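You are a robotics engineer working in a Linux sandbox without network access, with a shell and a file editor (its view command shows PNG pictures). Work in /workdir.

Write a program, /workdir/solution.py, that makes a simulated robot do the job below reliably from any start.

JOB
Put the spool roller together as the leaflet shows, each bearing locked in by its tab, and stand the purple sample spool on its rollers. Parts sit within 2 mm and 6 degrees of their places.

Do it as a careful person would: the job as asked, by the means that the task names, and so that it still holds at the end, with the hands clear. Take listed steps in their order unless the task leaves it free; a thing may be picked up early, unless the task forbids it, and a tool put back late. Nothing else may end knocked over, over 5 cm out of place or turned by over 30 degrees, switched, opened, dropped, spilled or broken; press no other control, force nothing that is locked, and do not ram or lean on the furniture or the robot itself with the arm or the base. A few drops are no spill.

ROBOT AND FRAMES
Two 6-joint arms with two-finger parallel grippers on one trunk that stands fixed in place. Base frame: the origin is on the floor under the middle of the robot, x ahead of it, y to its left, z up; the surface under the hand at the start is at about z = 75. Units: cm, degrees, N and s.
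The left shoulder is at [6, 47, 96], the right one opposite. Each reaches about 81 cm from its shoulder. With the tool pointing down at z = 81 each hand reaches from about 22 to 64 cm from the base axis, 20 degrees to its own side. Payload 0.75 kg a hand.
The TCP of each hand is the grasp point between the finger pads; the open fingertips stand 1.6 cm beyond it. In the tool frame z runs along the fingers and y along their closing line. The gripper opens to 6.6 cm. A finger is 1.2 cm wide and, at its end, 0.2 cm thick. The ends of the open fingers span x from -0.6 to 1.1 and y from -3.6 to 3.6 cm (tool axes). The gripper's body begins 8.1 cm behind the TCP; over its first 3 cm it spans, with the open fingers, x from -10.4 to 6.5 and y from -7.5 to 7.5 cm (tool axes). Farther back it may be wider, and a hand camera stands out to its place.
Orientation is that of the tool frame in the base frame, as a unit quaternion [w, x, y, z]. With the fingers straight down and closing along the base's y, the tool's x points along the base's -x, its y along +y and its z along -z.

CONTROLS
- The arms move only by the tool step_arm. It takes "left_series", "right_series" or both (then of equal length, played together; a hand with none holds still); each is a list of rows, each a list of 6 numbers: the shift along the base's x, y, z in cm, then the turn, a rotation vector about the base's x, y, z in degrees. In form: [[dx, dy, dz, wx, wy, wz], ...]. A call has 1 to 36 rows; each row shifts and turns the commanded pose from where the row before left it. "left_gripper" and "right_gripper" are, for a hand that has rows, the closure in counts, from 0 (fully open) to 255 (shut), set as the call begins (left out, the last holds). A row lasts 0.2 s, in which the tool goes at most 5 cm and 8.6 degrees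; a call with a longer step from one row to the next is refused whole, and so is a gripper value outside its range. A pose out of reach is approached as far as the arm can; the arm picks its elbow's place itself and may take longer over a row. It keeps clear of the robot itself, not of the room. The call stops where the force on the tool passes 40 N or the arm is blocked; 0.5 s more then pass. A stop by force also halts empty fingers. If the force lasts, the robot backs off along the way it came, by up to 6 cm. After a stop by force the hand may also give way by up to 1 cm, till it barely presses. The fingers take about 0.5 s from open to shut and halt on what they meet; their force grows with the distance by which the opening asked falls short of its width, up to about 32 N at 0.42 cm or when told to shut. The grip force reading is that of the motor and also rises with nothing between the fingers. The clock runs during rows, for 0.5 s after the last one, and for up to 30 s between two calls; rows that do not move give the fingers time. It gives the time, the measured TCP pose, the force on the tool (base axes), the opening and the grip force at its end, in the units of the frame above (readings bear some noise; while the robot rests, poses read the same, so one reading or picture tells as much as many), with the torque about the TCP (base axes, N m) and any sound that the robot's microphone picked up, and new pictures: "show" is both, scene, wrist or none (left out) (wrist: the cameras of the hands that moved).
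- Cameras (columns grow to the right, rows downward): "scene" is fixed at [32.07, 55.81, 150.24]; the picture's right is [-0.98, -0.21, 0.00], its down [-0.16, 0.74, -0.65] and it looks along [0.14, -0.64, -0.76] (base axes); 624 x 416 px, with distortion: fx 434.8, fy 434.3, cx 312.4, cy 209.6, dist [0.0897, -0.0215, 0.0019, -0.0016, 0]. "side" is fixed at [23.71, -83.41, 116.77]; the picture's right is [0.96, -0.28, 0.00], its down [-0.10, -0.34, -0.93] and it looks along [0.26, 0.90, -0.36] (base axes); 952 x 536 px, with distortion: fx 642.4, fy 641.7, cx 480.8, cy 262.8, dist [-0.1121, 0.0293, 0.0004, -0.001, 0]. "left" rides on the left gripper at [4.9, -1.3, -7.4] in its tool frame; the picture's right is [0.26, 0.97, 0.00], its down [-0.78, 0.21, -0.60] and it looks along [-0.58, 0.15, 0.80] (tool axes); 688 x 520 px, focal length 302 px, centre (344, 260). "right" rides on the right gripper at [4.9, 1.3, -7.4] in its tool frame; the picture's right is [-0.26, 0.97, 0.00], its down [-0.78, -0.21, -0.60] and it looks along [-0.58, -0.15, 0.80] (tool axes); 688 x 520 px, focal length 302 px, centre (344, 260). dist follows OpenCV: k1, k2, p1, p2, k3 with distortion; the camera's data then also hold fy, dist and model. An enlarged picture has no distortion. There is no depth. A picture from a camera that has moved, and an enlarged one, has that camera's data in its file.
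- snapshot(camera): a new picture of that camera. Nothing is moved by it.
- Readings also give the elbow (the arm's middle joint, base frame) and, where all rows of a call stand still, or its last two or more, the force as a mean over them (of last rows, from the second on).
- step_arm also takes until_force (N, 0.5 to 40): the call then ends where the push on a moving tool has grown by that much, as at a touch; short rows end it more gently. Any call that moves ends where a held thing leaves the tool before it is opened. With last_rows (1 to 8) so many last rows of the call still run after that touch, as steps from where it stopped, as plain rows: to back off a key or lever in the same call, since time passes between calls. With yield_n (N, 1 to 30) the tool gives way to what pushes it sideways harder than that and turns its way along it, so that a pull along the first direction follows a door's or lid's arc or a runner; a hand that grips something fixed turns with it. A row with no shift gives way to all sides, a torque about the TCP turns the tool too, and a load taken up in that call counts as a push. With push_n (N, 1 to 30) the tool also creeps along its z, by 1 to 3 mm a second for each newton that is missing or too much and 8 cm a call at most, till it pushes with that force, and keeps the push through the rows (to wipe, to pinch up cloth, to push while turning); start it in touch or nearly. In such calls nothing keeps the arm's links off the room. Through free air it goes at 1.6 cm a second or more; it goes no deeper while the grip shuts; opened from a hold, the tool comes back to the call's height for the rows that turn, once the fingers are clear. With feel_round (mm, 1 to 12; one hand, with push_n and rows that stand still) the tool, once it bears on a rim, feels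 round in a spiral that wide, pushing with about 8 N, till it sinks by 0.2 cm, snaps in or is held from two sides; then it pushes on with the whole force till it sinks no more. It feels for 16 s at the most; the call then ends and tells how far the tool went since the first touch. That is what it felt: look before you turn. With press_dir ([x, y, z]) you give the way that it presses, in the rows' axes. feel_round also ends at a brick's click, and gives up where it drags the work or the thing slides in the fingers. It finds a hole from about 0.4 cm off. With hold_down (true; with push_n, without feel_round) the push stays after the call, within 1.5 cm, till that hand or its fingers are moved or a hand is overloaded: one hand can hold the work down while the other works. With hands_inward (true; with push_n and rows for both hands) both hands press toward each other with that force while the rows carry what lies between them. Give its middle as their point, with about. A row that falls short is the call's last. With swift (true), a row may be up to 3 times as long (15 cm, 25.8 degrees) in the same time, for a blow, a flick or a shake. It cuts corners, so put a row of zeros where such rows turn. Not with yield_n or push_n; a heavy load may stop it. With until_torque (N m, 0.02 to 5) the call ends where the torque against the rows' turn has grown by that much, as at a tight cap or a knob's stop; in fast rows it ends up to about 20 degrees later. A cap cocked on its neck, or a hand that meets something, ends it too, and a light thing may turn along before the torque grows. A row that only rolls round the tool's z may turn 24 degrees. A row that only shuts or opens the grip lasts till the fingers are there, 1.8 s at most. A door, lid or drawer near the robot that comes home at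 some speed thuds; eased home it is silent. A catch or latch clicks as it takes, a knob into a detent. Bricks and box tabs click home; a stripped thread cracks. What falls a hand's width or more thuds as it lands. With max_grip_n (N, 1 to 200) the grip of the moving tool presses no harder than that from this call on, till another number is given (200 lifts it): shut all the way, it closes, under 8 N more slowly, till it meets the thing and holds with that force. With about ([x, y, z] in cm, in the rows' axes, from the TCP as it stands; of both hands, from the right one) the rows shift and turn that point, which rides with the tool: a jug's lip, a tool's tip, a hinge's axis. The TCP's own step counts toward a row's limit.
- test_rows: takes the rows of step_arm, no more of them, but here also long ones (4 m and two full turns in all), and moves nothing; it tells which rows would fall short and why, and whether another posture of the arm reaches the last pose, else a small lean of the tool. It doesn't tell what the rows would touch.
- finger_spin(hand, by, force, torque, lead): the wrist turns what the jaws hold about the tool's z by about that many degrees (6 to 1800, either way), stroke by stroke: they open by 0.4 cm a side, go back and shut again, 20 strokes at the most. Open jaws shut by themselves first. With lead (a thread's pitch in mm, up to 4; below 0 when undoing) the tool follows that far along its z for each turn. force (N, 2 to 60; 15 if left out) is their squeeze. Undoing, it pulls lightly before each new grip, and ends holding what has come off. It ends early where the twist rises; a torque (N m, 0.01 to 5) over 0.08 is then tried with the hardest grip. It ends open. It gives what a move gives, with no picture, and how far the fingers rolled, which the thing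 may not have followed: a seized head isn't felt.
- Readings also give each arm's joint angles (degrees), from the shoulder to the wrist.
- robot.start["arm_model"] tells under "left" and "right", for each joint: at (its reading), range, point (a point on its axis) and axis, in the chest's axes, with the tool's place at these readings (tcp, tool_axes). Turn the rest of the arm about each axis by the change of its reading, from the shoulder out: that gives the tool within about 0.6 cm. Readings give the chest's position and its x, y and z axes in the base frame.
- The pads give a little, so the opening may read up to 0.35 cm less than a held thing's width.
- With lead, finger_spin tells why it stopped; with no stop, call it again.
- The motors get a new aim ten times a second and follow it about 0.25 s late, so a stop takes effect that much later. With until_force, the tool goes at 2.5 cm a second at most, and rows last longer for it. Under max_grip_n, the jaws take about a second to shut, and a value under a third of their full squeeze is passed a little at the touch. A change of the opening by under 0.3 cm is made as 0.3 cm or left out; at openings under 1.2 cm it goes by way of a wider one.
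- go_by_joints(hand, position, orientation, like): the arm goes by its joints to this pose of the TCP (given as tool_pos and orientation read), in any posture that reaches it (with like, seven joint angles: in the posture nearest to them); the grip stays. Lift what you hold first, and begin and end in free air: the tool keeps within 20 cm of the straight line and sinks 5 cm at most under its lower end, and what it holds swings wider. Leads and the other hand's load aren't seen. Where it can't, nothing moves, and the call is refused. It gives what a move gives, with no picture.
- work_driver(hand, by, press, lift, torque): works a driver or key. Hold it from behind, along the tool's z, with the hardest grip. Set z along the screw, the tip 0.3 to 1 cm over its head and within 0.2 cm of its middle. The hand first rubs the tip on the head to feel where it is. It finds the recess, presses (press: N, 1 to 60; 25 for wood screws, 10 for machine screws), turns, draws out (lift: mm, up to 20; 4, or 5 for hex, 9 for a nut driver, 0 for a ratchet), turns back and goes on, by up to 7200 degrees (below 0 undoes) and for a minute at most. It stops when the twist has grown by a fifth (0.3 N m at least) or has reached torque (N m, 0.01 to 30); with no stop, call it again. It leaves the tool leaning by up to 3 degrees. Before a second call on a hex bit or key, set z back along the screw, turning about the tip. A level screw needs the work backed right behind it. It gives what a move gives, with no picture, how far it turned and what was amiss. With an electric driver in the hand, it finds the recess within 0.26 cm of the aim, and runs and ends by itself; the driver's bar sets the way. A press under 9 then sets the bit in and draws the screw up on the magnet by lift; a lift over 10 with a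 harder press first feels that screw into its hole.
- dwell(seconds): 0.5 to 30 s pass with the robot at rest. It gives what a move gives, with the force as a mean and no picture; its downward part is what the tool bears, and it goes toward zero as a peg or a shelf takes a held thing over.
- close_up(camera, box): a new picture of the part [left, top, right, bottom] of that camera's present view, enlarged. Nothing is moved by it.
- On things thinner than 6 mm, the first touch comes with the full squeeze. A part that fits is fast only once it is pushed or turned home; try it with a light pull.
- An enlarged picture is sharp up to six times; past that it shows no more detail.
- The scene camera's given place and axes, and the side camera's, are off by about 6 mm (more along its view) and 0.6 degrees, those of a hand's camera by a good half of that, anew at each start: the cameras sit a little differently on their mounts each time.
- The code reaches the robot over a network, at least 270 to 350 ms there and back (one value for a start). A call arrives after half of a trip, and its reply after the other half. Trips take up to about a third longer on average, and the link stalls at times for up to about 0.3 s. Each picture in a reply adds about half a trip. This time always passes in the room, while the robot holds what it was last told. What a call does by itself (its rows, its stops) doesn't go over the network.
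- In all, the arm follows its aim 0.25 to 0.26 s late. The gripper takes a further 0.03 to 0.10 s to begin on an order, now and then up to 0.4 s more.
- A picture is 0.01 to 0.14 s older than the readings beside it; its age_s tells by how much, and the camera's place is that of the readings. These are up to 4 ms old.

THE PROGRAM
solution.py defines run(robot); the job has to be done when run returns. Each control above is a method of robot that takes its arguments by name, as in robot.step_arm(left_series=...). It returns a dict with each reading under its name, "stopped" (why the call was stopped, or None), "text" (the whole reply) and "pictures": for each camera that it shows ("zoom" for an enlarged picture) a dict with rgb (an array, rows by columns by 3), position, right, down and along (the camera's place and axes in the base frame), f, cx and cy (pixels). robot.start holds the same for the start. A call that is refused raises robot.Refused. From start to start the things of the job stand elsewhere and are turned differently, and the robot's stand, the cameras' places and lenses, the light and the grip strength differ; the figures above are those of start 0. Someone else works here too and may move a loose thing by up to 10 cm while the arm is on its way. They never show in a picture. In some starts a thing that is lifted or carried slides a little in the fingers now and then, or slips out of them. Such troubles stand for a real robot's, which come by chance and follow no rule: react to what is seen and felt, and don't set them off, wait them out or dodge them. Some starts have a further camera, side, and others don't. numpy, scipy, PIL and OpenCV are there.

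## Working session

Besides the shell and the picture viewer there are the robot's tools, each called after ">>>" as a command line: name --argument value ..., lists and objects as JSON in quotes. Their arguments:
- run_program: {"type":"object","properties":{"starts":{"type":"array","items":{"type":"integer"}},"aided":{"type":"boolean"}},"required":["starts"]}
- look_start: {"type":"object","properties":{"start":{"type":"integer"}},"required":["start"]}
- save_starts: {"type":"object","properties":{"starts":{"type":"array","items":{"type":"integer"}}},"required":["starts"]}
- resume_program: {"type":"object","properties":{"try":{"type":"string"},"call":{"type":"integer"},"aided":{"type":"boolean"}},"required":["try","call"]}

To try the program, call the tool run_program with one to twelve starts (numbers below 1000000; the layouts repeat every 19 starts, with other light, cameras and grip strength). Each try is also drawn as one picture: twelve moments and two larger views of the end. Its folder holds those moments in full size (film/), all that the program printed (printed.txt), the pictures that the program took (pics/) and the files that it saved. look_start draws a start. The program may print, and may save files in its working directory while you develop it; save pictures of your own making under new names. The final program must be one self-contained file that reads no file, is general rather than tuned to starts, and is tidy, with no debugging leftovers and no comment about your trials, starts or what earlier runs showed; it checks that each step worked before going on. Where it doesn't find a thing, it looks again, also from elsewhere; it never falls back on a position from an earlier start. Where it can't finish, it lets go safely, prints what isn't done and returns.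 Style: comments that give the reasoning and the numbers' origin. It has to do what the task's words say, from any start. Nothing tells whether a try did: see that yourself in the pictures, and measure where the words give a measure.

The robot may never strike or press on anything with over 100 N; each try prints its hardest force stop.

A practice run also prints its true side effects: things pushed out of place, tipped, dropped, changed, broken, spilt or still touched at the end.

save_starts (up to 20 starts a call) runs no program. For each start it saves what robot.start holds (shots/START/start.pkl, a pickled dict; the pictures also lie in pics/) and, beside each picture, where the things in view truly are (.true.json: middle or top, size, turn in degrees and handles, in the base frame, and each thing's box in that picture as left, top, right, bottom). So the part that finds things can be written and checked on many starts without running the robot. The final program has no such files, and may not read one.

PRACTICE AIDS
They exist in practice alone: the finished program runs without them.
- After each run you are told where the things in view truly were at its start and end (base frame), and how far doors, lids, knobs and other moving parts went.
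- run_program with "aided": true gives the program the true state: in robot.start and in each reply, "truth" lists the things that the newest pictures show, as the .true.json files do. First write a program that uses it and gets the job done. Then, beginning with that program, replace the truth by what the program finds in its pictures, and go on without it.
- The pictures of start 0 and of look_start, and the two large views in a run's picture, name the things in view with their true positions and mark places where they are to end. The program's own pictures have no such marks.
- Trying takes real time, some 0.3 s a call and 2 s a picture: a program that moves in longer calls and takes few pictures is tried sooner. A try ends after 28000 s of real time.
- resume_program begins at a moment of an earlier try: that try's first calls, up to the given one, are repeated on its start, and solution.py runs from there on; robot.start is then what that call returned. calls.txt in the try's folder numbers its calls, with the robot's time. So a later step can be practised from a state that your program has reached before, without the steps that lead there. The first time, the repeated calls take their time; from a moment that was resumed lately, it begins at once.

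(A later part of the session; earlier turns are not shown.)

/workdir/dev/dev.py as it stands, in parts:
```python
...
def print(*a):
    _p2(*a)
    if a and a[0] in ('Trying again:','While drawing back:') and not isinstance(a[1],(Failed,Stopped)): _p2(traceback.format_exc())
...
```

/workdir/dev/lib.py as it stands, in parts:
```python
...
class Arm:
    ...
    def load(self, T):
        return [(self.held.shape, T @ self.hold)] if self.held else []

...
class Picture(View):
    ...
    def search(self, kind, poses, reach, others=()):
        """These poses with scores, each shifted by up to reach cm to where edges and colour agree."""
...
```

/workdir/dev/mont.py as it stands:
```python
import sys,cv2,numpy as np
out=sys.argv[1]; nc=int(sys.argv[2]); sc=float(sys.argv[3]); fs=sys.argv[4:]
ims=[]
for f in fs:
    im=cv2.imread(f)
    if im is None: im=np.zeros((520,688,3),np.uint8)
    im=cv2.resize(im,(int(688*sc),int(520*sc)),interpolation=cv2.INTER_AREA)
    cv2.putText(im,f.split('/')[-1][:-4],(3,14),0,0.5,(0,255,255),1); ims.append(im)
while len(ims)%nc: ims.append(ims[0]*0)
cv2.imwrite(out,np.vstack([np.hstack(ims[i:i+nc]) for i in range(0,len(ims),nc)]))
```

```bash
cd /workdir/dev; cat src/90_job.py | sed -n 1,330p
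```

```text
# ------------------------------------------------------------------------------------------ The job

# From the shapes: how high over its seat a part first meets the rim of what it goes into.
RIMS = {FRAME: 0.9, ROLLER: 2.9, BEARING: 0.5, TAB: 2.2, GUIDE: 0.9, SPOOL: 0.44}
# Offsets to try at a rim, round a hole or across a slot. The rims' chamfers catch a part from 1.5 mm off,
# and the errors of the part in the hand and of its place add up to 3 mm at worst.
ROUND = [(0, 0)] * 2 + [*polygon(0, 0.1, 4), (0, 0), *polygon(0, 0.18, 6), (0, 0), *polygon(0, 0.28, 8)]
ACROSS = [(0, y) for y in (0, 0.14, -0.14, 0, 0.28, -0.28, 0.14, -0.14, 0.4, -0.4)]
# Pushing fingers lean by 48 degrees: their tips then pass over the cradle, and the hand clears the bench.
PUSH_WAY = rot((-48, 0, 0)) @ -UP
# The two tool poses, in a bearing's axes, that lay the tips' edge level across its face.
PUSHES = [grasp_pose(np.array([0, 0.45, -0.11]), m * np.cross(X, PUSH_WAY), PUSH_WAY, 0) for m in (1, -1)]
# A bearing is short for its width: pushed at its middle it tips over, and then binds like a drawer.
# So it is pushed low, and in rounds, as it comes free when the push lets up: (height, righting, force).
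PUSH_ROUNDS = ((-0.3, 3, 1), (-0.45, 3, 2), (0, 0, 2), (-0.3, 0, 4))
# This far out and up, a pushing hand's camera has the whole bearing in view.
STAND_BY = (4.5, 2.8)


class Pusher:
    """One hand's shut fingertips before a bearing.

    Places are in the axes of the housing, and tell where the bearing's middle would be if it touched the tips.
    """

    def __init__(self, arm, place, base):
        # Where the tab is in, the hand only backs the frame up, on the blade 3.7 mm before the bearing.
        self.arm, self.backing = arm, place.locked
        self.axis = base @ place.T @ pose(at=(0.37 * self.backing - CRADLE_Y) * Y)
        self.stance = min(PUSHES, key=lambda P: strain(arm, self.axis @ P))
        self.out, self.trim, self.spot = place.out, np.zeros(3), np.zeros(3)
        self.proud = -(inv(place.T) @ place.thing.seat)[:3, 1] * (1, 0, 1)

    def choose_spot(self, height, righting):
        """Push at that height, and toward where a canted bearing stands proud; cradle and rails set the limits."""
        if not self.backing:
            self.spot = np.clip(height * UP + righting * self.proud, (-0.2, 0, -0.45), (0.2, 0, 0.5))

    def tool(self, out, up=0.0):
        return self.axis @ pose(at=self.spot + self.trim + (0, out, up)) @ self.stance

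    @property
    def tip(self):
        return (inv(self.axis) @ self.arm.tool @ inv(self.stance))[:3, 3]


def push(pushers, step, force):
    """Move both tips in by step, and press with force besides; gives their mean distance from the frames' middles."""
    play({p.arm: p.arm.pressing(p.tool(p.tip[1] - step), -force * p.axis[:3, 1]) for p in pushers})
    for p in pushers:
        # A tip that strays from its spot is steered back by about half of that.
        p.trim -= (p.tip - p.spot) * (0.6, 0, 0.5)
    return np.mean([p.tip[1] for p in pushers])


class Job(Hands):
    """Building the spool roller."""

    def __init__(self, robot):
        super().__init__(robot)
        self.foot = Place(BASE, np.eye(4), [])
        self.groups = leaflet(self.foot)
        self.places = [self.foot, *itertools.chain(*self.groups)]

    @property
    def base(self):
        return self.foot.thing

    def built(self):
        return [thing for thing in self.things if thing.seat is not None]

    def set_base(self, T):
        """Note where the base is, and with it all that is built on it."""
        for thing in self.built():
            thing.T = T @ thing.seat

    def place_base(self):
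        """Stand the base between the trays with its slots pointing ahead, so that each arm has one frame's side."""
        if self.missing([BASE]):
            self.survey()
        base, = self.all(BASE)
        (x, y), (u, v) = (tray[:2, 3] for tray in self.trays)
        # Near the robot, where leaning hands still reach it from both sides, but clear of the bench's edge.
        middle = (max(min(x, u) - 3.4, 34), (y + v) / 2 - np.clip((y + v) / 2, -1.5, 1.5), TABLE)
        # Farther out, the guide's hole has to be at the near end to be in reach.
        goals = [pose((0, 0, turn), middle) for turn in ((0, 180) if middle[0] < 42 else (0,))]

        def handy():
            steps = [apart(goal, base.T) for goal in goals]
            return any(norm(step[:3]) < 3 and abs(step[5]) < 15 for step in steps)

        if self.holder() and self.holder().held is not base and not handy():
            self.put_aside(self.holder())
        if any(arm.held is base for arm in self.arms) or not handy():
            self.put_down(self.holder() or self.fetch(BASE, goals), goals)
        if not handy():
            raise Failed('the base does not stand where both arms can work at it')
        self.foot.thing, base.seat = base, np.eye(4)

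    def holder(self):
        """The arm that holds a part, if any; never do both."""
        return next((arm for arm in self.arms if arm.held), None)

    def facing(self, thing):
        """The arm on a built-in part's side of the base, which can look into the housings there."""
        return self.left if thing.centre[1] > self.base.centre[1] else self.right

    def see_assembly(self, arm, anchors, reach=1.2, turns=(0, -4, 4)):
        """Find what is built so far, and then the anchors alone; gives whether both show."""
        # A part that may sit wrongly would draw the fit away.
        built = [place.thing for place in self.places if place.thing and not place.unchecked]
        whole = joined(FRAME if len(built) > 1 else BASE, [(t.shape, t.seat) for t in built])
        part = joined(anchors[0].kind, [(place.thing.shape, place.thing.seat) for place in anchors])
        picture = arm.picture(carry(self.base.T, part.shape.centre), part.shape.radius + reach)
        guesses = [about(self.base.centre, (0, 0, turn)) @ level(self.base.T, TABLE) for turn in turns]
        T, _, share = picture.match(whole, guesses, reach, self.blockers(arm, picture, *built), 2)
        if share < 0.6:
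            return False
        self.set_base(T)
        # The base lies flat, but a frame sways in its slot.
        start, sway = (level(T, T[2, 3]), 0.2) if part.name == 'base' else (T, 2)
        T, info, share = picture.best_fit(part, [start], [spread([0.2, 0.2, 0.2, sway, sway, 2])],
                                          self.blockers(arm, picture, *(place.thing for place in anchors)))
        if share < 0.6:
            return False
        self.set_base(fuse(level(T, TABLE), spread([1, 1, 0.08, 1, 1, 5]), T, info)[0])
        return True

    def locate(self, arm, anchors):
        """See the assembly from where the arm is, or from beside that if the load is in the way."""
        here, things = arm.tool, [place.thing for place in anchors]
        T = self.vantage(arm, here, Group([(t.shape, t.seat) for t in things]), self.base.T, 0.4, *things)
        if norm(T[:3, 3] - here[:3, 3]) > 1:
            self.travel(arm, T, alone=False)
        if self.see_assembly(arm, anchors):
            return
        # Someone may have moved it by 10 cm, so it is sought from high up. Its two ends look
        # too much alike from there, so the one that has turned less is taken for the same.
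        for turn, arm in itertools.product((10, 170, 80, -70), sorted(self.arms, key=lambda arm: bool(arm.held))):
            if self.view(arm, self.base.centre, arm.sight(self.base.centre, turn, 20), 36):
                if self.see_assembly(arm, [self.foot], 12, sorted(range(-88, 89, 8), key=abs)):
                    if len(self.built()) == 1:
                        # While nothing stands on it, it is found like any loose part, and can be put back.
                        base, self.foot.thing = self.base, None
                        base.seat = None
                        self.find_again(base)
                    raise Failed('the base did not show where it had been')
        raise Failed('the base is not to be found')

    def tool_for(self, arm, place, *by, motion=np.eye(4)):
        """The tool's pose that has the held part so far from its place, in the place's axes, after a motion."""
        return self.base.T @ place.T @ pose(at=by) @ motion @ inv(arm.hold)

    def offset(self, arm, place, motion=np.eye(4)):
        """How far the held part is from its place, in the place's axes: the converse of tool_for."""
        return (inv(self.base.T @ place.T) @ arm.tool @ arm.hold @ inv(motion))[:3, 3]

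    def line_up(self, arm, place):
        """See where the place is now, and hover over it."""
        self.locate(arm, place.anchors)
        T = self.tool_for(arm, place, 0, 0, RIMS[place.kind] + 2)
        if norm(T[:3, 3] - arm.tool[:3, 3]) > 1:
            self.travel(arm, T)

    def aim_anew(self, arm, place):
        """Lift the part, and measure it and its place once more."""
        arm.move(self.tool_for(arm, place, 0, 0, RIMS[place.kind] + 2), speed=1)
        if not self.see_hold(arm):
            raise Failed(f'the {place.kind.name} has slid')
        self.line_up(arm, place)

    def lean_on(self, arm, place, T, force):
        """Go to the tool pose T, and push on from there with a force in the place's axes."""
        play({arm: arm.pressing(T, (self.base.T @ place.T)[:3, :3] @ force, 5)})

    def peck(self, arm, place, offsets, motion=np.eye(4)):
        """Lower the part on its place, at one offset after the other, till it sinks past the rim."""
        rim, trim, doubt = RIMS[place.kind], np.zeros(2), 0
        for offset in offsets:
            if doubt >= 4:
                self.aim_anew(arm, place)
                doubt = 0
            # The joints scatter by as much as the offsets differ; trim takes out what the hand misses by.
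            for _ in range(3):
                x, y = offset - trim
                arm.move(self.tool_for(arm, place, x, y, rim + 0.8, motion=motion), speed=1, rest=1)
                arm.glide(self.tool_for(arm, place, x, y, rim + 0.15, motion=motion))
                miss = self.offset(arm, place, motion)[:2] - offset
                if norm(miss) > 0.6:
                    raise Failed(f'the {place.kind.name} is held off its place')
                trim += 0.6 * miss
                if norm(miss) < 0.15:
                    break
            arm.glide(self.tool_for(arm, place, x, y, rim - 0.55, motion=motion))
            # On the rim the part stays up, in the opening it follows: half of the way tells them apart.
            if self.offset(arm, place, motion)[2] > rim - 0.28:
                # On one end of a frame, more than this would turn it in the fingers.
                arm.press(-(3.5 if place.kind is FRAME else 5) * UP)
            sunk = rim - self.offset(arm, place, motion)[2]
            if sunk > 0.28:
                return
            # A part that has sunk only a little may have moved in the fingers.
            doubt += 4 if sunk > 0.15 else 1
        raise Failed(f'the {place.kind.name} does not go in')

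    def straight_in(self, arm, place):
        """Put the guide into its hole, or the spool between the rollers' flanges."""
        self.peck(arm, place, ROUND)
        self.seat(arm, place)

    def centre_in(self, arm, place):
        """Stand the spool on the rollers, midway between their flanges: it has nearly 3 mm of play to each side."""
        self.straight_in(arm, place)
        x, y, z = self.offset(arm, place)
        # Lifted by a third of the flanges' height, it is laid against one pair and then the other.
        stops = []
        for side in (1, -1):
            self.lean_on(arm, place, self.tool_for(arm, place, x, y + 0.5 * side, z + 0.15), 0.5 * side * Y)
            stops.append(self.offset(arm, place)[1])
        # It is set down again and again, each time with the aim corrected by most of what the hand missed by.
        wanted, trim = np.array([x, np.mean(stops), z]), np.zeros(3)
        for _ in range(6):
            for up in (0.15, -0.1):
                arm.glide(self.tool_for(arm, place, *wanted - trim + up * UP))
            miss = self.offset(arm, place) - wanted
            if abs(miss[1]) < 0.06 and miss[2] < 0.15:
                break
            trim += miss * (0, 0.6, 0.5)
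        # On a flange it would be 4 mm higher.
        if miss[2] > 0.25:
            raise Failed('the spool does not come down on the rollers')

    def end_in(self, arm, place):
        """Put a frame in: one end dips into the slot and is laid against the slot's end; then the other follows.

        That leaves only the way across the slot to be found by trying.
        """
        def motion(side, x, tilt):
            """The first end so far beyond its place, and the other one raised."""
            return pose(at=x * side * X) @ about((5.2 * side, 0, 0), (0, tilt * side, 0))

        def tool(side, y, x, tilt):
            return self.tool_for(arm, place, 0, y, RIMS[FRAME] - 0.55, motion=motion(side, x, tilt))

        # Tilted by 5 degrees, the second end stays 9 mm higher and so over the rim.
        side = min((1, -1), key=lambda side: strain(arm, tool(side, 0, -0.5, 5)))
        self.peck(arm, place, ACROSS, motion(side, -0.5, 5))
        y = self.offset(arm, place)[1]
        # 1 N holds it to the slot's end, and is too little to push the base along.
        for x, tilt, down in ((-0.1, 5, 0), (0.1, 4, 0), (0.1, 1.5, 0.5), (0.05, 0, 1.5)):
            self.lean_on(arm, place, tool(side, y, x, tilt), (side, 0, -down))
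        self.seat(arm, place)

    def tilt_in(self, arm, place):
        """Put a roller in: one flange goes first and is laid against its frame, which leaves room for the other.

        The flanges have 1.7 mm of play between the frames; tilted by 12 degrees, the second is still over the top.
        """
        def tool(side, up, tilt, y):
            """The first flange so high over its seat, and so far toward the middle."""
            return self.tool_for(arm, place, 0, y * side, up, motion=about((0, -3 * side, 0), (tilt * side, 0, 0)))

        side = min((1, -1), key=lambda side: strain(arm, tool(side, 2.1, 12, 0)))
        arm.move(tool(side, 3.3, 12, 0.15))
        arm.settle(tool(side, 3.3, 12, 0.15), carry(arm.hold, (0, -3 * side, -1.3)))
        for step in ((2.1, 12, 0.15), (2.05, 12, -0.2), (1.9, 0, -0.15), (1.0, 0, -0.05)):
            arm.glide(tool(side, *step))
        # A flange that stands on a frame keeps the roller 2.9 cm up.
        if self.offset(arm, place)[2] > 2.3:
            raise Failed('the roller does not go in')
        self.seat(arm, place)

    def cradle(self, arm, place):
        """Set the bearing on its cradle, as far in as the rails let the fingers.

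        It goes in just above the cradle and then straight down: dragged, it would turn in the fingers.
        """
        tips = np.vstack([finger_sections(side)[0] for side in (-1, 1)])
        inmost = CRADLE_Y + carry(inv(arm.hold), tips)[:, 1].min()
        # The tips keep 1.3 mm off the rails; more than 1 mm out, the bearing would topple off the cradle's end.
        wanted = np.array([0, np.clip(RAILS_Y + 0.13 - inmost, 0.02, 0.1)])
        arm.move(self.tool_for(arm, place, 0, 0.6, 2.2), rest=1)
        arm.move(self.tool_for(arm, place, 0, 0.5, 0.8), speed=0.8)
        x, y = wanted
        # Each try corrects half of the last one's miss, and is a little easier to satisfy.
        for slack in (0.07, 0.09, 0.11, 0.13, 0.15):
            arm.glide(self.tool_for(arm, place, x, y, 0.45))
            arm.settle(self.tool_for(arm, place, x, y, 0.45))
            self.lean_on(arm, place, self.tool_for(arm, place, x, y, 0), -0.5 * UP)
            *miss, z = self.offset(arm, place) - (*wanted, 0)
            if z > 0.1:
                self.lean_on(arm, place, self.tool_for(arm, place, x, y, 0), -1.2 * UP)
                *miss, z = self.offset(arm, place) - (*wanted, 0)
            if abs(miss[0]) < 0.3 and -0.2 < miss[1] < slack and z < 2 * slack:
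                return
            x, y = np.clip((x, y) - 0.5 * np.array(miss), wanted - 0.2, wanted + 0.2)
        raise Failed('the bearing does not lie in its cradle')

    def corner_in(self, arm, place):
        """Put a tab in: one corner dips in first and finds the frame's face and its post; then the other follows.

        The channel is only 0.5 mm wider and 0.6 mm thicker than the blade, less than the joints scatter.
        """
        def tool(side, x, y, dip, tilt, swing=0.0):
            """The first corner so far toward its post, out and under the rim; the other one raised and swung out."""
            turn = np.array([0, tilt, -swing]) * side
            return self.tool_for(arm, place, x * side, y, RIMS[TAB] - dip, motion=about((1.5 * side, 0, 0), turn))

        def corner():
            """Where that corner has got to, in the same terms; z is negative under the rim."""
            tab = inv(self.base.T @ place.T) @ arm.tool @ arm.hold
            return carry(tab, (1.5 * side, 0, 0)) * (side, 1, 1) - (1.5, 0, RIMS[TAB])

        # Tilted by 18 degrees, the second corner stays 9 mm higher and so over the rails.
        side = min((1, -1), key=lambda side: strain(arm, tool(side, 0, 0, 0, 18)))
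        # How far the tab hangs out of the fingers shows by a touch on top of the frame.
        arm.move(tool(side, -0.4, -TAB_Y, -0.9, 18), speed=1.5)
        arm.settle(tool(side, -0.4, -TAB_Y, -0.9, 18))
        arm.glide(tool(side, -0.4, -TAB_Y, 0.35, 18))
        arm.hold = inv(arm.tool) @ shifted(arm.tool @ arm.hold, -np.clip(corner()[2], -0.2, 0.6) * UP)
        # The corner goes down in the open between the lips, where a miss of 3 mm does no harm.
        arm.glide(tool(side, -0.4, -TAB_Y, -0.6, 18), tool(side, -0.75, 0.45, -0.6, 18), speed=0.6)
        arm.settle(tool(side, -0.75, 0.45, -0.6, 18), carry(arm.hold, (1.5 * side, 0, 0)))
        arm.glide(tool(side, -0.75, 0.45, 0.55, 18), speed=0.35)
        # The frame sways in its slot, by up to 4 mm at the top, before it stops the blade.
        face = 0.3
        for count in range(6):
            self.lean_on(arm, place, tool(side, -0.75, face - 0.18, 0.55, 18), -0.4 * Y)
            before, face = face, corner()[1]
            # Friction in the joints can feel like the face, so a stop well short of it has to be repeated.
```

```bash
cd /workdir/dev; cat src/90_job.py | sed -n 330,604p
```

```text
            # Friction in the joints can feel like the face, so a stop well short of it has to be repeated.
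            if face > before - 0.08 and (face < 0.1 or count > 1):
                break
        if not -0.75 < face < 0.35 or corner()[2] > -0.25:
            raise Failed('the tab does not find the face of the frame')
        # 1 N holds the blade to its post; twice that would push the base along.
        hug = np.array([0.9 * side, -0.4, 0])
        self.lean_on(arm, place, tool(side, -0.15, face, 0.55, 18), hug)
        # The second corner clears its post from a tilt of 10 degrees on, if swung from 1 degree in to 2 out.
        for swing in (0.7, 3, -1.5, 5):
            for x, dip, tilt in ((-0.08, 0.42, 10), (-0.03, 0.42, 5), (-0.03, 0.85, 3.5)):
                self.lean_on(arm, place, tool(side, x, face, dip, tilt, swing), hug)
            if corner()[2] < -0.42:
                break
        else:
            raise Failed('the tab does not go in')
        self.lean_on(arm, place, tool(side, 0, face + 0.05, 1.1, 0, swing / 2), -UP)
        if corner()[2] > -0.75:
            # It stands on the bearing, 5 mm under the rim: lift it, and go down along the rails' lips instead.
            for dip, down in ((0.3, 0), (1.1, 1)):
                self.lean_on(arm, place, tool(side, 0, face + 0.3, dip, 0), (0, 0.6, -down))
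        # Outside the lips the blade would be 6 mm from the face.
        if corner()[1] > face + 0.5:
            raise Failed('the tab is not between its rails')
        try:
            self.seat(arm, place)
        except Failed:
            place.barred = True
            raise

    def seat(self, arm, place):
        """Go down to the seat in steps too short to build up much force, and rock the part if it binds."""
        x, y, top = self.offset(arm, place)
        for z in np.linspace(top, -0.2, 1 + math.ceil(abs(top + 0.2) / 0.8))[1:]:
            arm.glide(self.tool_for(arm, place, x, y, z), speed=0.35)
            if self.offset(arm, place)[2] > z + 0.45:
                break
        # 1.5 N sideways frees the part and is too little to shift the base, which the 6 N hold down.
        for x, y in ((0, 0), (1, 0), (-1, 0), (0, 1), (0, -1), (0, 0)):
            if self.offset(arm, place)[2] < 0.15:
                return
            arm.press(self.base.T[:3, :3] @ (1.5 * x, 1.5 * y, -6))
        # Less than this may be a slide in the fingers. Drawn out again, a part that is home could
        # wedge and take the whole assembly along; so it is let go, and the picture decides.
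        if self.offset(arm, place)[2] > 0.8:
            raise Failed(f'the {place.kind.name} does not go down')

    def build_in(self, group):
        """Put one more part of this group at its place."""
        free, kind = [place for place in group if not place.thing], group[0].kind
        goals = [self.base.T @ place.T for place in free]
        arm = self.holder() or self.fetch(kind, goals)
        place, thing = free[self.bring(arm, goals, RIMS[kind] + 2)], arm.held
        self.line_up(arm, place)
        ways_in = {FRAME: self.end_in, ROLLER: self.tilt_in, BEARING: self.cradle, TAB: self.corner_in,
                   GUIDE: self.straight_in, SPOOL: self.centre_in}
        ways_in[kind](arm, place)
        self.let_go(arm)
        place.thing, thing.seat = thing, place.T
        self.inspect(arm, place)

    def sits(self, arm, place):
        """Whether a picture shows the part at its place, or None if it shows too little of it.

        A bearing may be anywhere along its cradle, and canted. The spool has play between the
        rollers' flanges, but leans only where it stands on one of them.
        """
        thing, kind, T0 = place.thing, place.kind, self.base.T @ place.T
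        picture = arm.picture(thing.centre, thing.shape.radius + 1.1)
        others = self.blockers(arm, picture, thing)
        # With the four deviations allowed below, any other part may be 3 mm or 8 degrees off. The slots
        # leave it less than that, and a part that has not gone in is off by 5 mm or more.
        starts, slide, cant = [np.eye(4)], 0.08, 2
        if kind is BEARING:
            ways = [(y, 0, 0) for y in np.arange(BEARING_Y, 1.9, 0.27)] + [(0.5, *turn) for turn in polygon(0, 13, 8)]
            starts, slide, cant = [pose((x, 0, z), (y - CRADLE_Y) * Y) for y, x, z in ways], 2, 20
        elif kind is FRAME:
            # With one end left on the rim, its other end would still fit.
            starts += [about((5.2 * side, 0, 0), (0, 5.5 * side, 0)) for side in (1, -1)]
        elif kind is SPOOL:
            starts, slide, cant = [pose(at=y * Y) for y in (-0.2, 0, 0.2)], 0.15, 0.6
        fit = picture.best_fit(kind, [T0 @ T for T in starts], [spread([0.05, 0.1, 0.05, 3, 3, 3], T0)], others)

        def believed(view):
            # In the shade an empty housing is as red as a seal, and has a round edge too.
            return (picture.shows(kind, fit[0], fit[2], others, view)
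                    and (kind is not BEARING or picture.steely(fit[0], others)))

        if kind is BEARING and not believed(0):
            # On the cradle it may also lean against the rails, or on the stub.
            slumped = [T0 @ pose((x, 0, z)) for x in (-20, 10, 25, 40) for z in (-25, 0, 25)]
            fit = max(fit, picture.match(kind, slumped, 0.8, others), key=lambda fit: picture.merit(kind, fit, others))
        T, misfit = fuse(T0, spread([0.08, slide, 0.08, cant, cant, cant], T0), *fit[:2])
        if misfit > 4 or not believed(0.3):
            return None if min(picture.in_view(kind.shape, U, others) for U in (fit[0], thing.T)) < 0.36 else False
        if kind is BEARING:
            thing.seat = inv(self.base.T) @ T
            self.set_base(self.base.T)
        # Nothing holds the spool to the 2 mm that are asked, and a picture tells them to about 0.5 mm.
        return bool(kind is not SPOOL or abs((inv(T0) @ fit[0])[1, 3]) < 0.14)

    def inspect(self, arm, place, dropped=False):
        """Check that a part sits at its place, from other sides too if need be; else note where it is.

        One that was put in has the benefit of the doubt; one that has dropped must show well.
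        """
        thing, place.unchecked, doubts = place.thing, True, int(dropped)
        # First from where the hand is, if that shows enough; then from outside the part's own frame.
        for turn in (None, -40, 10, -80):
            if turn is None:
                view, hiding = View(arm.tool @ arm.mount), arm.fingers() + self.bodies(thing)
                if (dropped or norm(view.camera[:3, 3] - thing.centre) > 30
                        or view.in_view(thing.shape, thing.T, hiding) < 0.25):
                    continue
            else:
                arm = self.facing(thing)
                if not self.view(arm, thing.centre, arm.sight(thing.centre, turn, 38), 14 + 2 * thing.shape.radius):
                    continue
            self.locate(arm, place.anchors)
            verdict = self.sits(arm, place)
            if verdict:
                doubts = 0
                break
            doubts += verdict is False
        place.unchecked = False
        if doubts:
            place.thing, thing.seat = None, None
            if not self.look(arm, thing, 1.5):
                self.find_again(thing)
            raise Failed(f'the {thing.kind.name} does not sit right')

    def stand_by(self, pushers):
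        """Bring each hand before the bearing on its side; the nearer one first, as it is in the other's way."""
        for p in sorted(pushers, key=lambda p: norm((p.arm.tool[:3, 3] - self.base.centre)[:2])):
            self.travel(p.arm, p.tool(*STAND_BY), alone=False)

    def push_home(self, pair):
        """Push two facing bearings in with both hands at once, so that the base stays where it is."""
        pair, pushers = sorted(pair, key=lambda place: -place.thing.centre[1]), []
        self.stand_by([Pusher(arm, place, self.base.T) for arm, place in zip(self.arms, pair)])
        for arm, place in zip(self.arms, pair):
            self.inspect(arm, place.lock if place.locked else place)
            pushers.append(Pusher(arm, place, self.base.T))
        self.stand_by(pushers)
        for p in pushers:
            p.choose_spot(*PUSH_ROUNDS[0][:2])
            p.arm.move(p.tool(p.out + 1.6, 1.0), gap=0, rest=3)
            p.arm.move(p.tool(p.out + 0.6), speed=1)
            p.arm.settle(p.tool(p.out + 0.6))
        for height, righting, force in PUSH_ROUNDS:
            least, idle = math.inf, 0
            for p in pushers:
                p.choose_spot(height, righting)
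            # Steps of 3 mm along the cradle and of 1.4 mm in the pocket, till two in a row gain nothing.
            while idle < 2:
                out = push(pushers, 0.3 if 1.2 < least < math.inf else 0.14, force if idle else 0.3)
                least, idle = min(least, out), idle + 1 if out > least - 0.04 else 0
            push(pushers, -0.3, 0)
            if least < BEARING_Y - 0.03:
                break
        for p in pushers:
            p.arm.glide(p.tool(max(1.5, p.tip[1] + 0.5), 0.4), speed=0.5)
            p.arm.move(p.tool(*STAND_BY))
            p.arm.grip(OPEN)
        for place in pair:
            place.lock.barred = False
        # The push squeezes the frames too, which may shift the other pair.
        for place in self.places:
            if place.kind is BEARING and place.thing and not place.locked:
                self.inspect(self.facing(place.thing), place)
        if not all(place.home for place in pair):
            raise Failed('a bearing does not go home')

    def get_ready(self):
        """Calibrate the arms and find all parts."""
        for arm in self.arms:
            arm.take_aim()
        for arm in self.arms:
            self.park(arm)
            arm.find_skew()
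        self.calibrate()
        self.survey()

    def next_step(self):
        """The first thing in the leaflet's order that is not done, as a function, or None."""
        if not self.trays:
            return self.get_ready
        if not self.base:
            return self.place_base
        for place in self.places:
            if place.unchecked:
                return functools.partial(self.inspect, self.facing(place.thing), place)
        for group in self.groups:
            if not all(place.thing for place in group):
                return functools.partial(self.build_in, group)
            if not all(place.home for place in group):
                return functools.partial(self.push_home, group)
        return None

    def trace(self, arm, thing):
        """Find a part that has slipped out of this hand; from just over its place, it may have dropped in."""
        for place in self.places if self.base else []:
            T = self.base.T @ place.T
            beside = norm((carry(T, thing.shape.centre) - thing.centre)[:2])
            # The hand stops a good centimetre after the part has left it.
            if place.kind is thing.kind and not place.thing and beside < 1.5:
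                place.thing, thing.seat, thing.T = thing, place.T, T
                return self.inspect(arm, place, dropped=True)
        thing.T = thing.kind.settled(thing.T, self.floor(thing.centre, thing.kind))
        self.find_again(thing)

    def recover(self, failures):
        """Draw back from where a step failed, and see to a part that is lost or won't go in.

        After every third failure in a row, a held part is laid down, to be taken afresh. A tab is
        after each: it may have turned in the fingers, which the camera can't tell.
        """
        for arm in self.arms:
            thing, T = arm.held, arm.tool
            if thing and arm.gap < arm.grasp.width / 2:
                arm.put_off()
                arm.move(shifted(T, 3 * UP), speed=1)
                self.trace(arm, thing)
            elif T[2, 3] < TABLE + 9 or clearance(arm.body(T, arm.gap), self.bodies()) < 1:
                arm.move(shifted(T, 3 * UP) if thing else back_off(T, 4), speed=1)
        kind = self.holder() and self.holder().held.kind
        if kind is TAB or (kind and failures % 3 == 0):
            self.put_aside(self.holder())

    def work(self):
        """Do step after step; one that fails is taken up again from what is seen then.

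        It gives up after ten failures in a row, which is three fresh grasps, or after thirty in all.
        """
        in_a_row = 0
        for _ in range(30):
            try:
                if in_a_row:
                    self.recover(in_a_row)
                while step := self.next_step():
                    step()
                    in_a_row = 0
                return
            except Exception as trouble:
                print('Trying again:', trouble)
                in_a_row += 1
                if in_a_row > 9:
                    return

    def leave(self):
        """Lay down what a hand still holds, and take both hands out of the way."""
        for _ in range(3):
            try:
                if self.next_step():
                    self.recover(0)
                for arm in sorted(self.arms, key=lambda arm: abs(arm.tool[1, 3])):
                    self.park(arm)
                return
            except Exception as trouble:
                print('While drawing back:', trouble)

    def undone(self):
        """How many parts of each name are not at their places."""
        return collections.Counter(place.kind.name for place in self.places
                                   if not place.thing or place.unchecked or not place.home)


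def run(robot):
    job = Job(robot)
    job.work()
    job.leave()
    if job.undone():
        print('Not in place:', ', '.join(f'{count} x {name}' for name, count in job.undone().items()))
    else:
        print('The spool roller is put together, and the spool stands on its rollers.')
```

```bash
cd /workdir/runs; for d in 04[0-9]_* 05[0-9]_*; do [ -f $d/log.txt ] && grep -m1 "look guide" $d/log.txt | sed "s/^/$d /" ; done | python3 -c "
import sys,re
rows=[]
for l in sys.stdin:
    m=re.findall(r'\[([^\]]*)\]',l); sh=re.search(r'sh ([\d.]+)',l)
    if not sh: print(l[:100]); continue
    z=float(m[0].split()[2]); rows.append((float(sh[1]),z,l.split()[0],'True' in l))
rows.sort(); print(len(rows)); print(rows[:25]); print([r for r in rows if abs(r[1]-77.7)>0.1])
"; for d in 04[0-9]_* 05[0-9]_*; do [ -f $d/log.txt ] && grep -H "Trying again.*guide" $d/log.txt; done | cut -c1-110 | sort | uniq -c | head -40
```

```text
97
[(0.6, 77.7, '051_start208', False), (0.64, 77.7, '054_start228', True), (0.64, 78.6, '058_start250', True), (0.65, 77.7, '058_start255', True), (0.66, 77.7, '054_start231', True), (0.68, 77.71, '040_start142', True), (0.69, 77.71, '040_start141', True), (0.7, 77.71, '055_start236', True), (0.71, 77.7, '054_start227', True), (0.71, 77.7, '058_start258', True), (0.8, 77.69, '049_start185', True), (0.82, 77.68, '058_start252', True), (0.84, 77.7, '056_start239', True), (0.84, 77.71, '040_start138', True), (0.85, 77.71, '042_start157', True), (0.85, 77.71, '047_start160', True), (0.86, 77.67, '056_start247', True), (0.86, 77.7, '056_start246', True), (0.88, 77.68, '047_start166', True), (0.88, 77.7, '047_start163', True), (0.89, 77.68, '042_start148', True), (0.89, 77.68, '058_start257', True), (0.89, 77.69, '047_start168', True), (0.89, 77.7, '058_start260',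 True), (0.9, 77.69, '040_start146', True)]
[(0.64, 78.6, '058_start250', True)]
      5 049_start190/log.txt:Trying again: the guide does not go in
      1 049_start193/log.txt:Trying again: the guide has slid
      1 049_start193/log.txt:Trying again: the guide sits badly in the fingers
      1 051_start211/log.txt:Trying again: the fingers shut to the wrong width for the guide
      1 051_start216/log.txt:Trying again: the guide does not go in
      1 055_start234/log.txt:Trying again: the guide has slid
      2 055_start242/log.txt:Trying again: the fingers shut to the wrong width for the guide
      1 055_start242/log.txt:Trying again: the guide does not go in
      1 055_start242/log.txt:Trying again: the guide has slid
      4 058_start250/log.txt:Trying again: the fingers shut to the wrong width for the guide
      1 058_start250/log.txt:Trying again: the guide has slid
      2 058_start250/log.txt:Trying again: the guide sits badly in the fingers
```

```bash
cd /workdir/runs/058_start259; ls film | tail -5; ls *.png; grep -n "CLUTTER" -B1 -A6 ../../dev/src/20_shapes.py | head -50; sed -n '/CP 740/,$p' log.txt | cut -c1-150 | head -40
```

```text
07_1270s.png
08_1742s.png
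09_2143s.png
10_2785s.png
11_2935s.png
film.png
378-# The leaflet and other people's things stand at the back of the bench; x counts from the trays' middles.
379:CLUTTER = block(20, 24, -60, 60, TABLE, 100)
380-
381-
== CP 740 build_in spool t 1624 cpu 166 pics 194
  look spool True [ 32.85 -45.87  81.99] [-0.18  0.04 -0.    0.01 -0.    0.15] sp 0.00 sh 0.93 vw 0.91 col 0.73 p139_look_spool
 take 744 right spool cost 1.0 w 5.00 gap 6.60 lean 0 [ 32.85 -45.87  81.99]
  last look 0.80 p140_lastlook
  shut 4.98
  took gap 4.98 miss [-0.    0.   -0.14  0.    0.21  0.  ]
   STOPPED 752 stopped in row 5 (right hand): the held thing left the tool; the commanded pose is now the measured one
  take_aim 752 right q [  0.92 -13.98 121.     1.82  74.68   0.87] slack [  44.18   30.76  -38.77   -0.15    8.11 -109.44] sag [-0.03 -0.25  0.13 -0.0
Trying again: stopped in row 5 (right hand): the held thing left the tool; the commanded pose is now the measured one
  recover 753 [(0.0, array([-0.26, -0.01, -9.63,  0.21, -0.14, -1.78]))]
  FIND AGAIN spool [ 33.15 -45.9   82.  ]
  scan right [ 33.15 -45.9   76.  ] t 1659 cpu 168 ['spool']
  scan right [ 33.15 -45.9   76.  ] t 1667 cpu 168 ['spool']
  scan right [ 33.15 -45.9   76.  ] t 1678 cpu 168 ['spool']
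  scan right [ 33.15 -45.9   76.  ] t 1682 cpu 169 ['spool']
  scan right [ 39.52 -39.54  76.  ] t 1686 cpu 169 ['spool']
  scan right [ 26.79 -39.54  76.  ] t 1692 cpu 169 ['spool']
  scan right [ 26.79 -52.26  76.  ] t 1696 cpu 169 ['spool']
  scan right [ 39.52 -52.26  76.  ] t 1699 cpu 169 ['spool']
  scan right [ 39.52 -39.54  76.  ] t 1707 cpu 169 ['spool']
  scan right [ 26.79 -39.54  76.  ] t 1710 cpu 169 ['spool']
  scan right [ 26.79 -52.26  76.  ] t 1714 cpu 169 ['spool']
  scan right [ 39.52 -52.26  76.  ] t 1718 cpu 170 ['spool']
  scan right [ 51.63 -38.25  76.  ] t 1722 cpu 170 ['spool']
  scan right [ 40.81 -27.42  76.  ] t 1728 cpu 170 ['spool']
  scan right [ 25.5  -27.42  76.  ] t 1732 cpu 170 ['spool']
  scan right [ 24.98 -38.25  76.  ] t 1735 cpu 170 ['spool']
  scan right [ 24.98 -53.55  76.  ] t 1739 cpu 170 ['spool']
  scan right [ 25.5  -64.38  76.  ] t 1742 cpu 170 ['spool']
  scan right [ 40.81 -64.38  76.  ] t 1745 cpu 170 ['spool']
  scan right [ 51.63 -53.55  76.  ] t 1749 cpu 170 ['spool']
  scan right [ 51.63 -38.25  76.  ] t 1759 cpu 171 ['spool']
  scan right [ 40.81 -27.42  76.  ] t 1762 cpu 171 ['spool']
  scan right [ 25.5  -27.42  76.  ] t 1766 cpu 171 ['spool']
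  scan right [ 24.98 -38.25  76.  ] t 1770 cpu 171 ['spool']
  scan right [ 24.98 -53.55  76.  ] t 1774 cpu 171 ['spool']
  scan right [ 25.5  -64.38  76.  ] t 1777 cpu 171 ['spool']
  scan right [ 40.81 -64.38  76.  ] t 1794 cpu 172 ['spool']
  scan right [ 51.63 -53.55  76.  ] t 1798 cpu 172 ['spool']
Trying again: a spool is not to be found
```

```bash
cd /workdir/runs/058_start259; python3 ../../dev/mont.py /tmp/m.png 2 0.9 film/07* film/08* film/09* film/11*; python3 -c "
from PIL import Image; im=Image.open('film.png'); print(im.size)"
```

```text
(1280, 1000)
```

View /workdir/runs/058_start259/film.png

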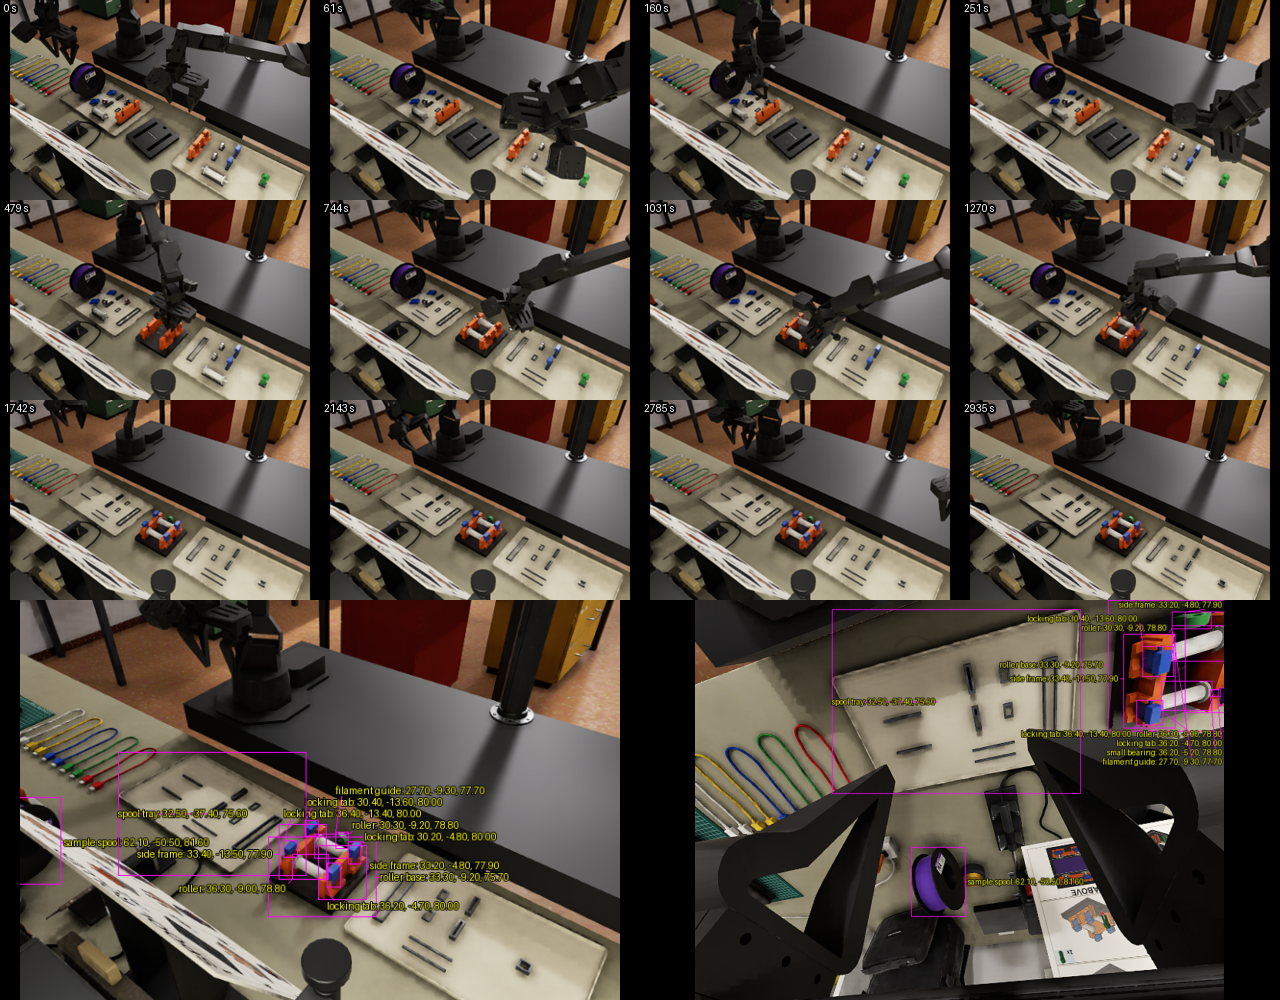

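```bash
cd /workdir; ls shots | tr '\n' ' '; python3 -c "
import json,glob,collections
c=collections.Counter()
for f in glob.glob('shots/*/pics/*.true.json'):
    d=json.load(open(f))
    for t in (d if isinstance(d,list) else d.get('things',[])): c[t.get('name')]+=1
print(c)"
```

```text
0 1 10 11 12 13 14 15 16 17 18 2 3 4 5 6 7 8 9 Counter({'small bearing': 304, 'locking tab': 304, 'side frame': 152, 'roller': 152, 'roller base': 76, 'filament guide': 76, 'sample spool': 76, 'roller tray': 44, 'spool tray': 32})
```

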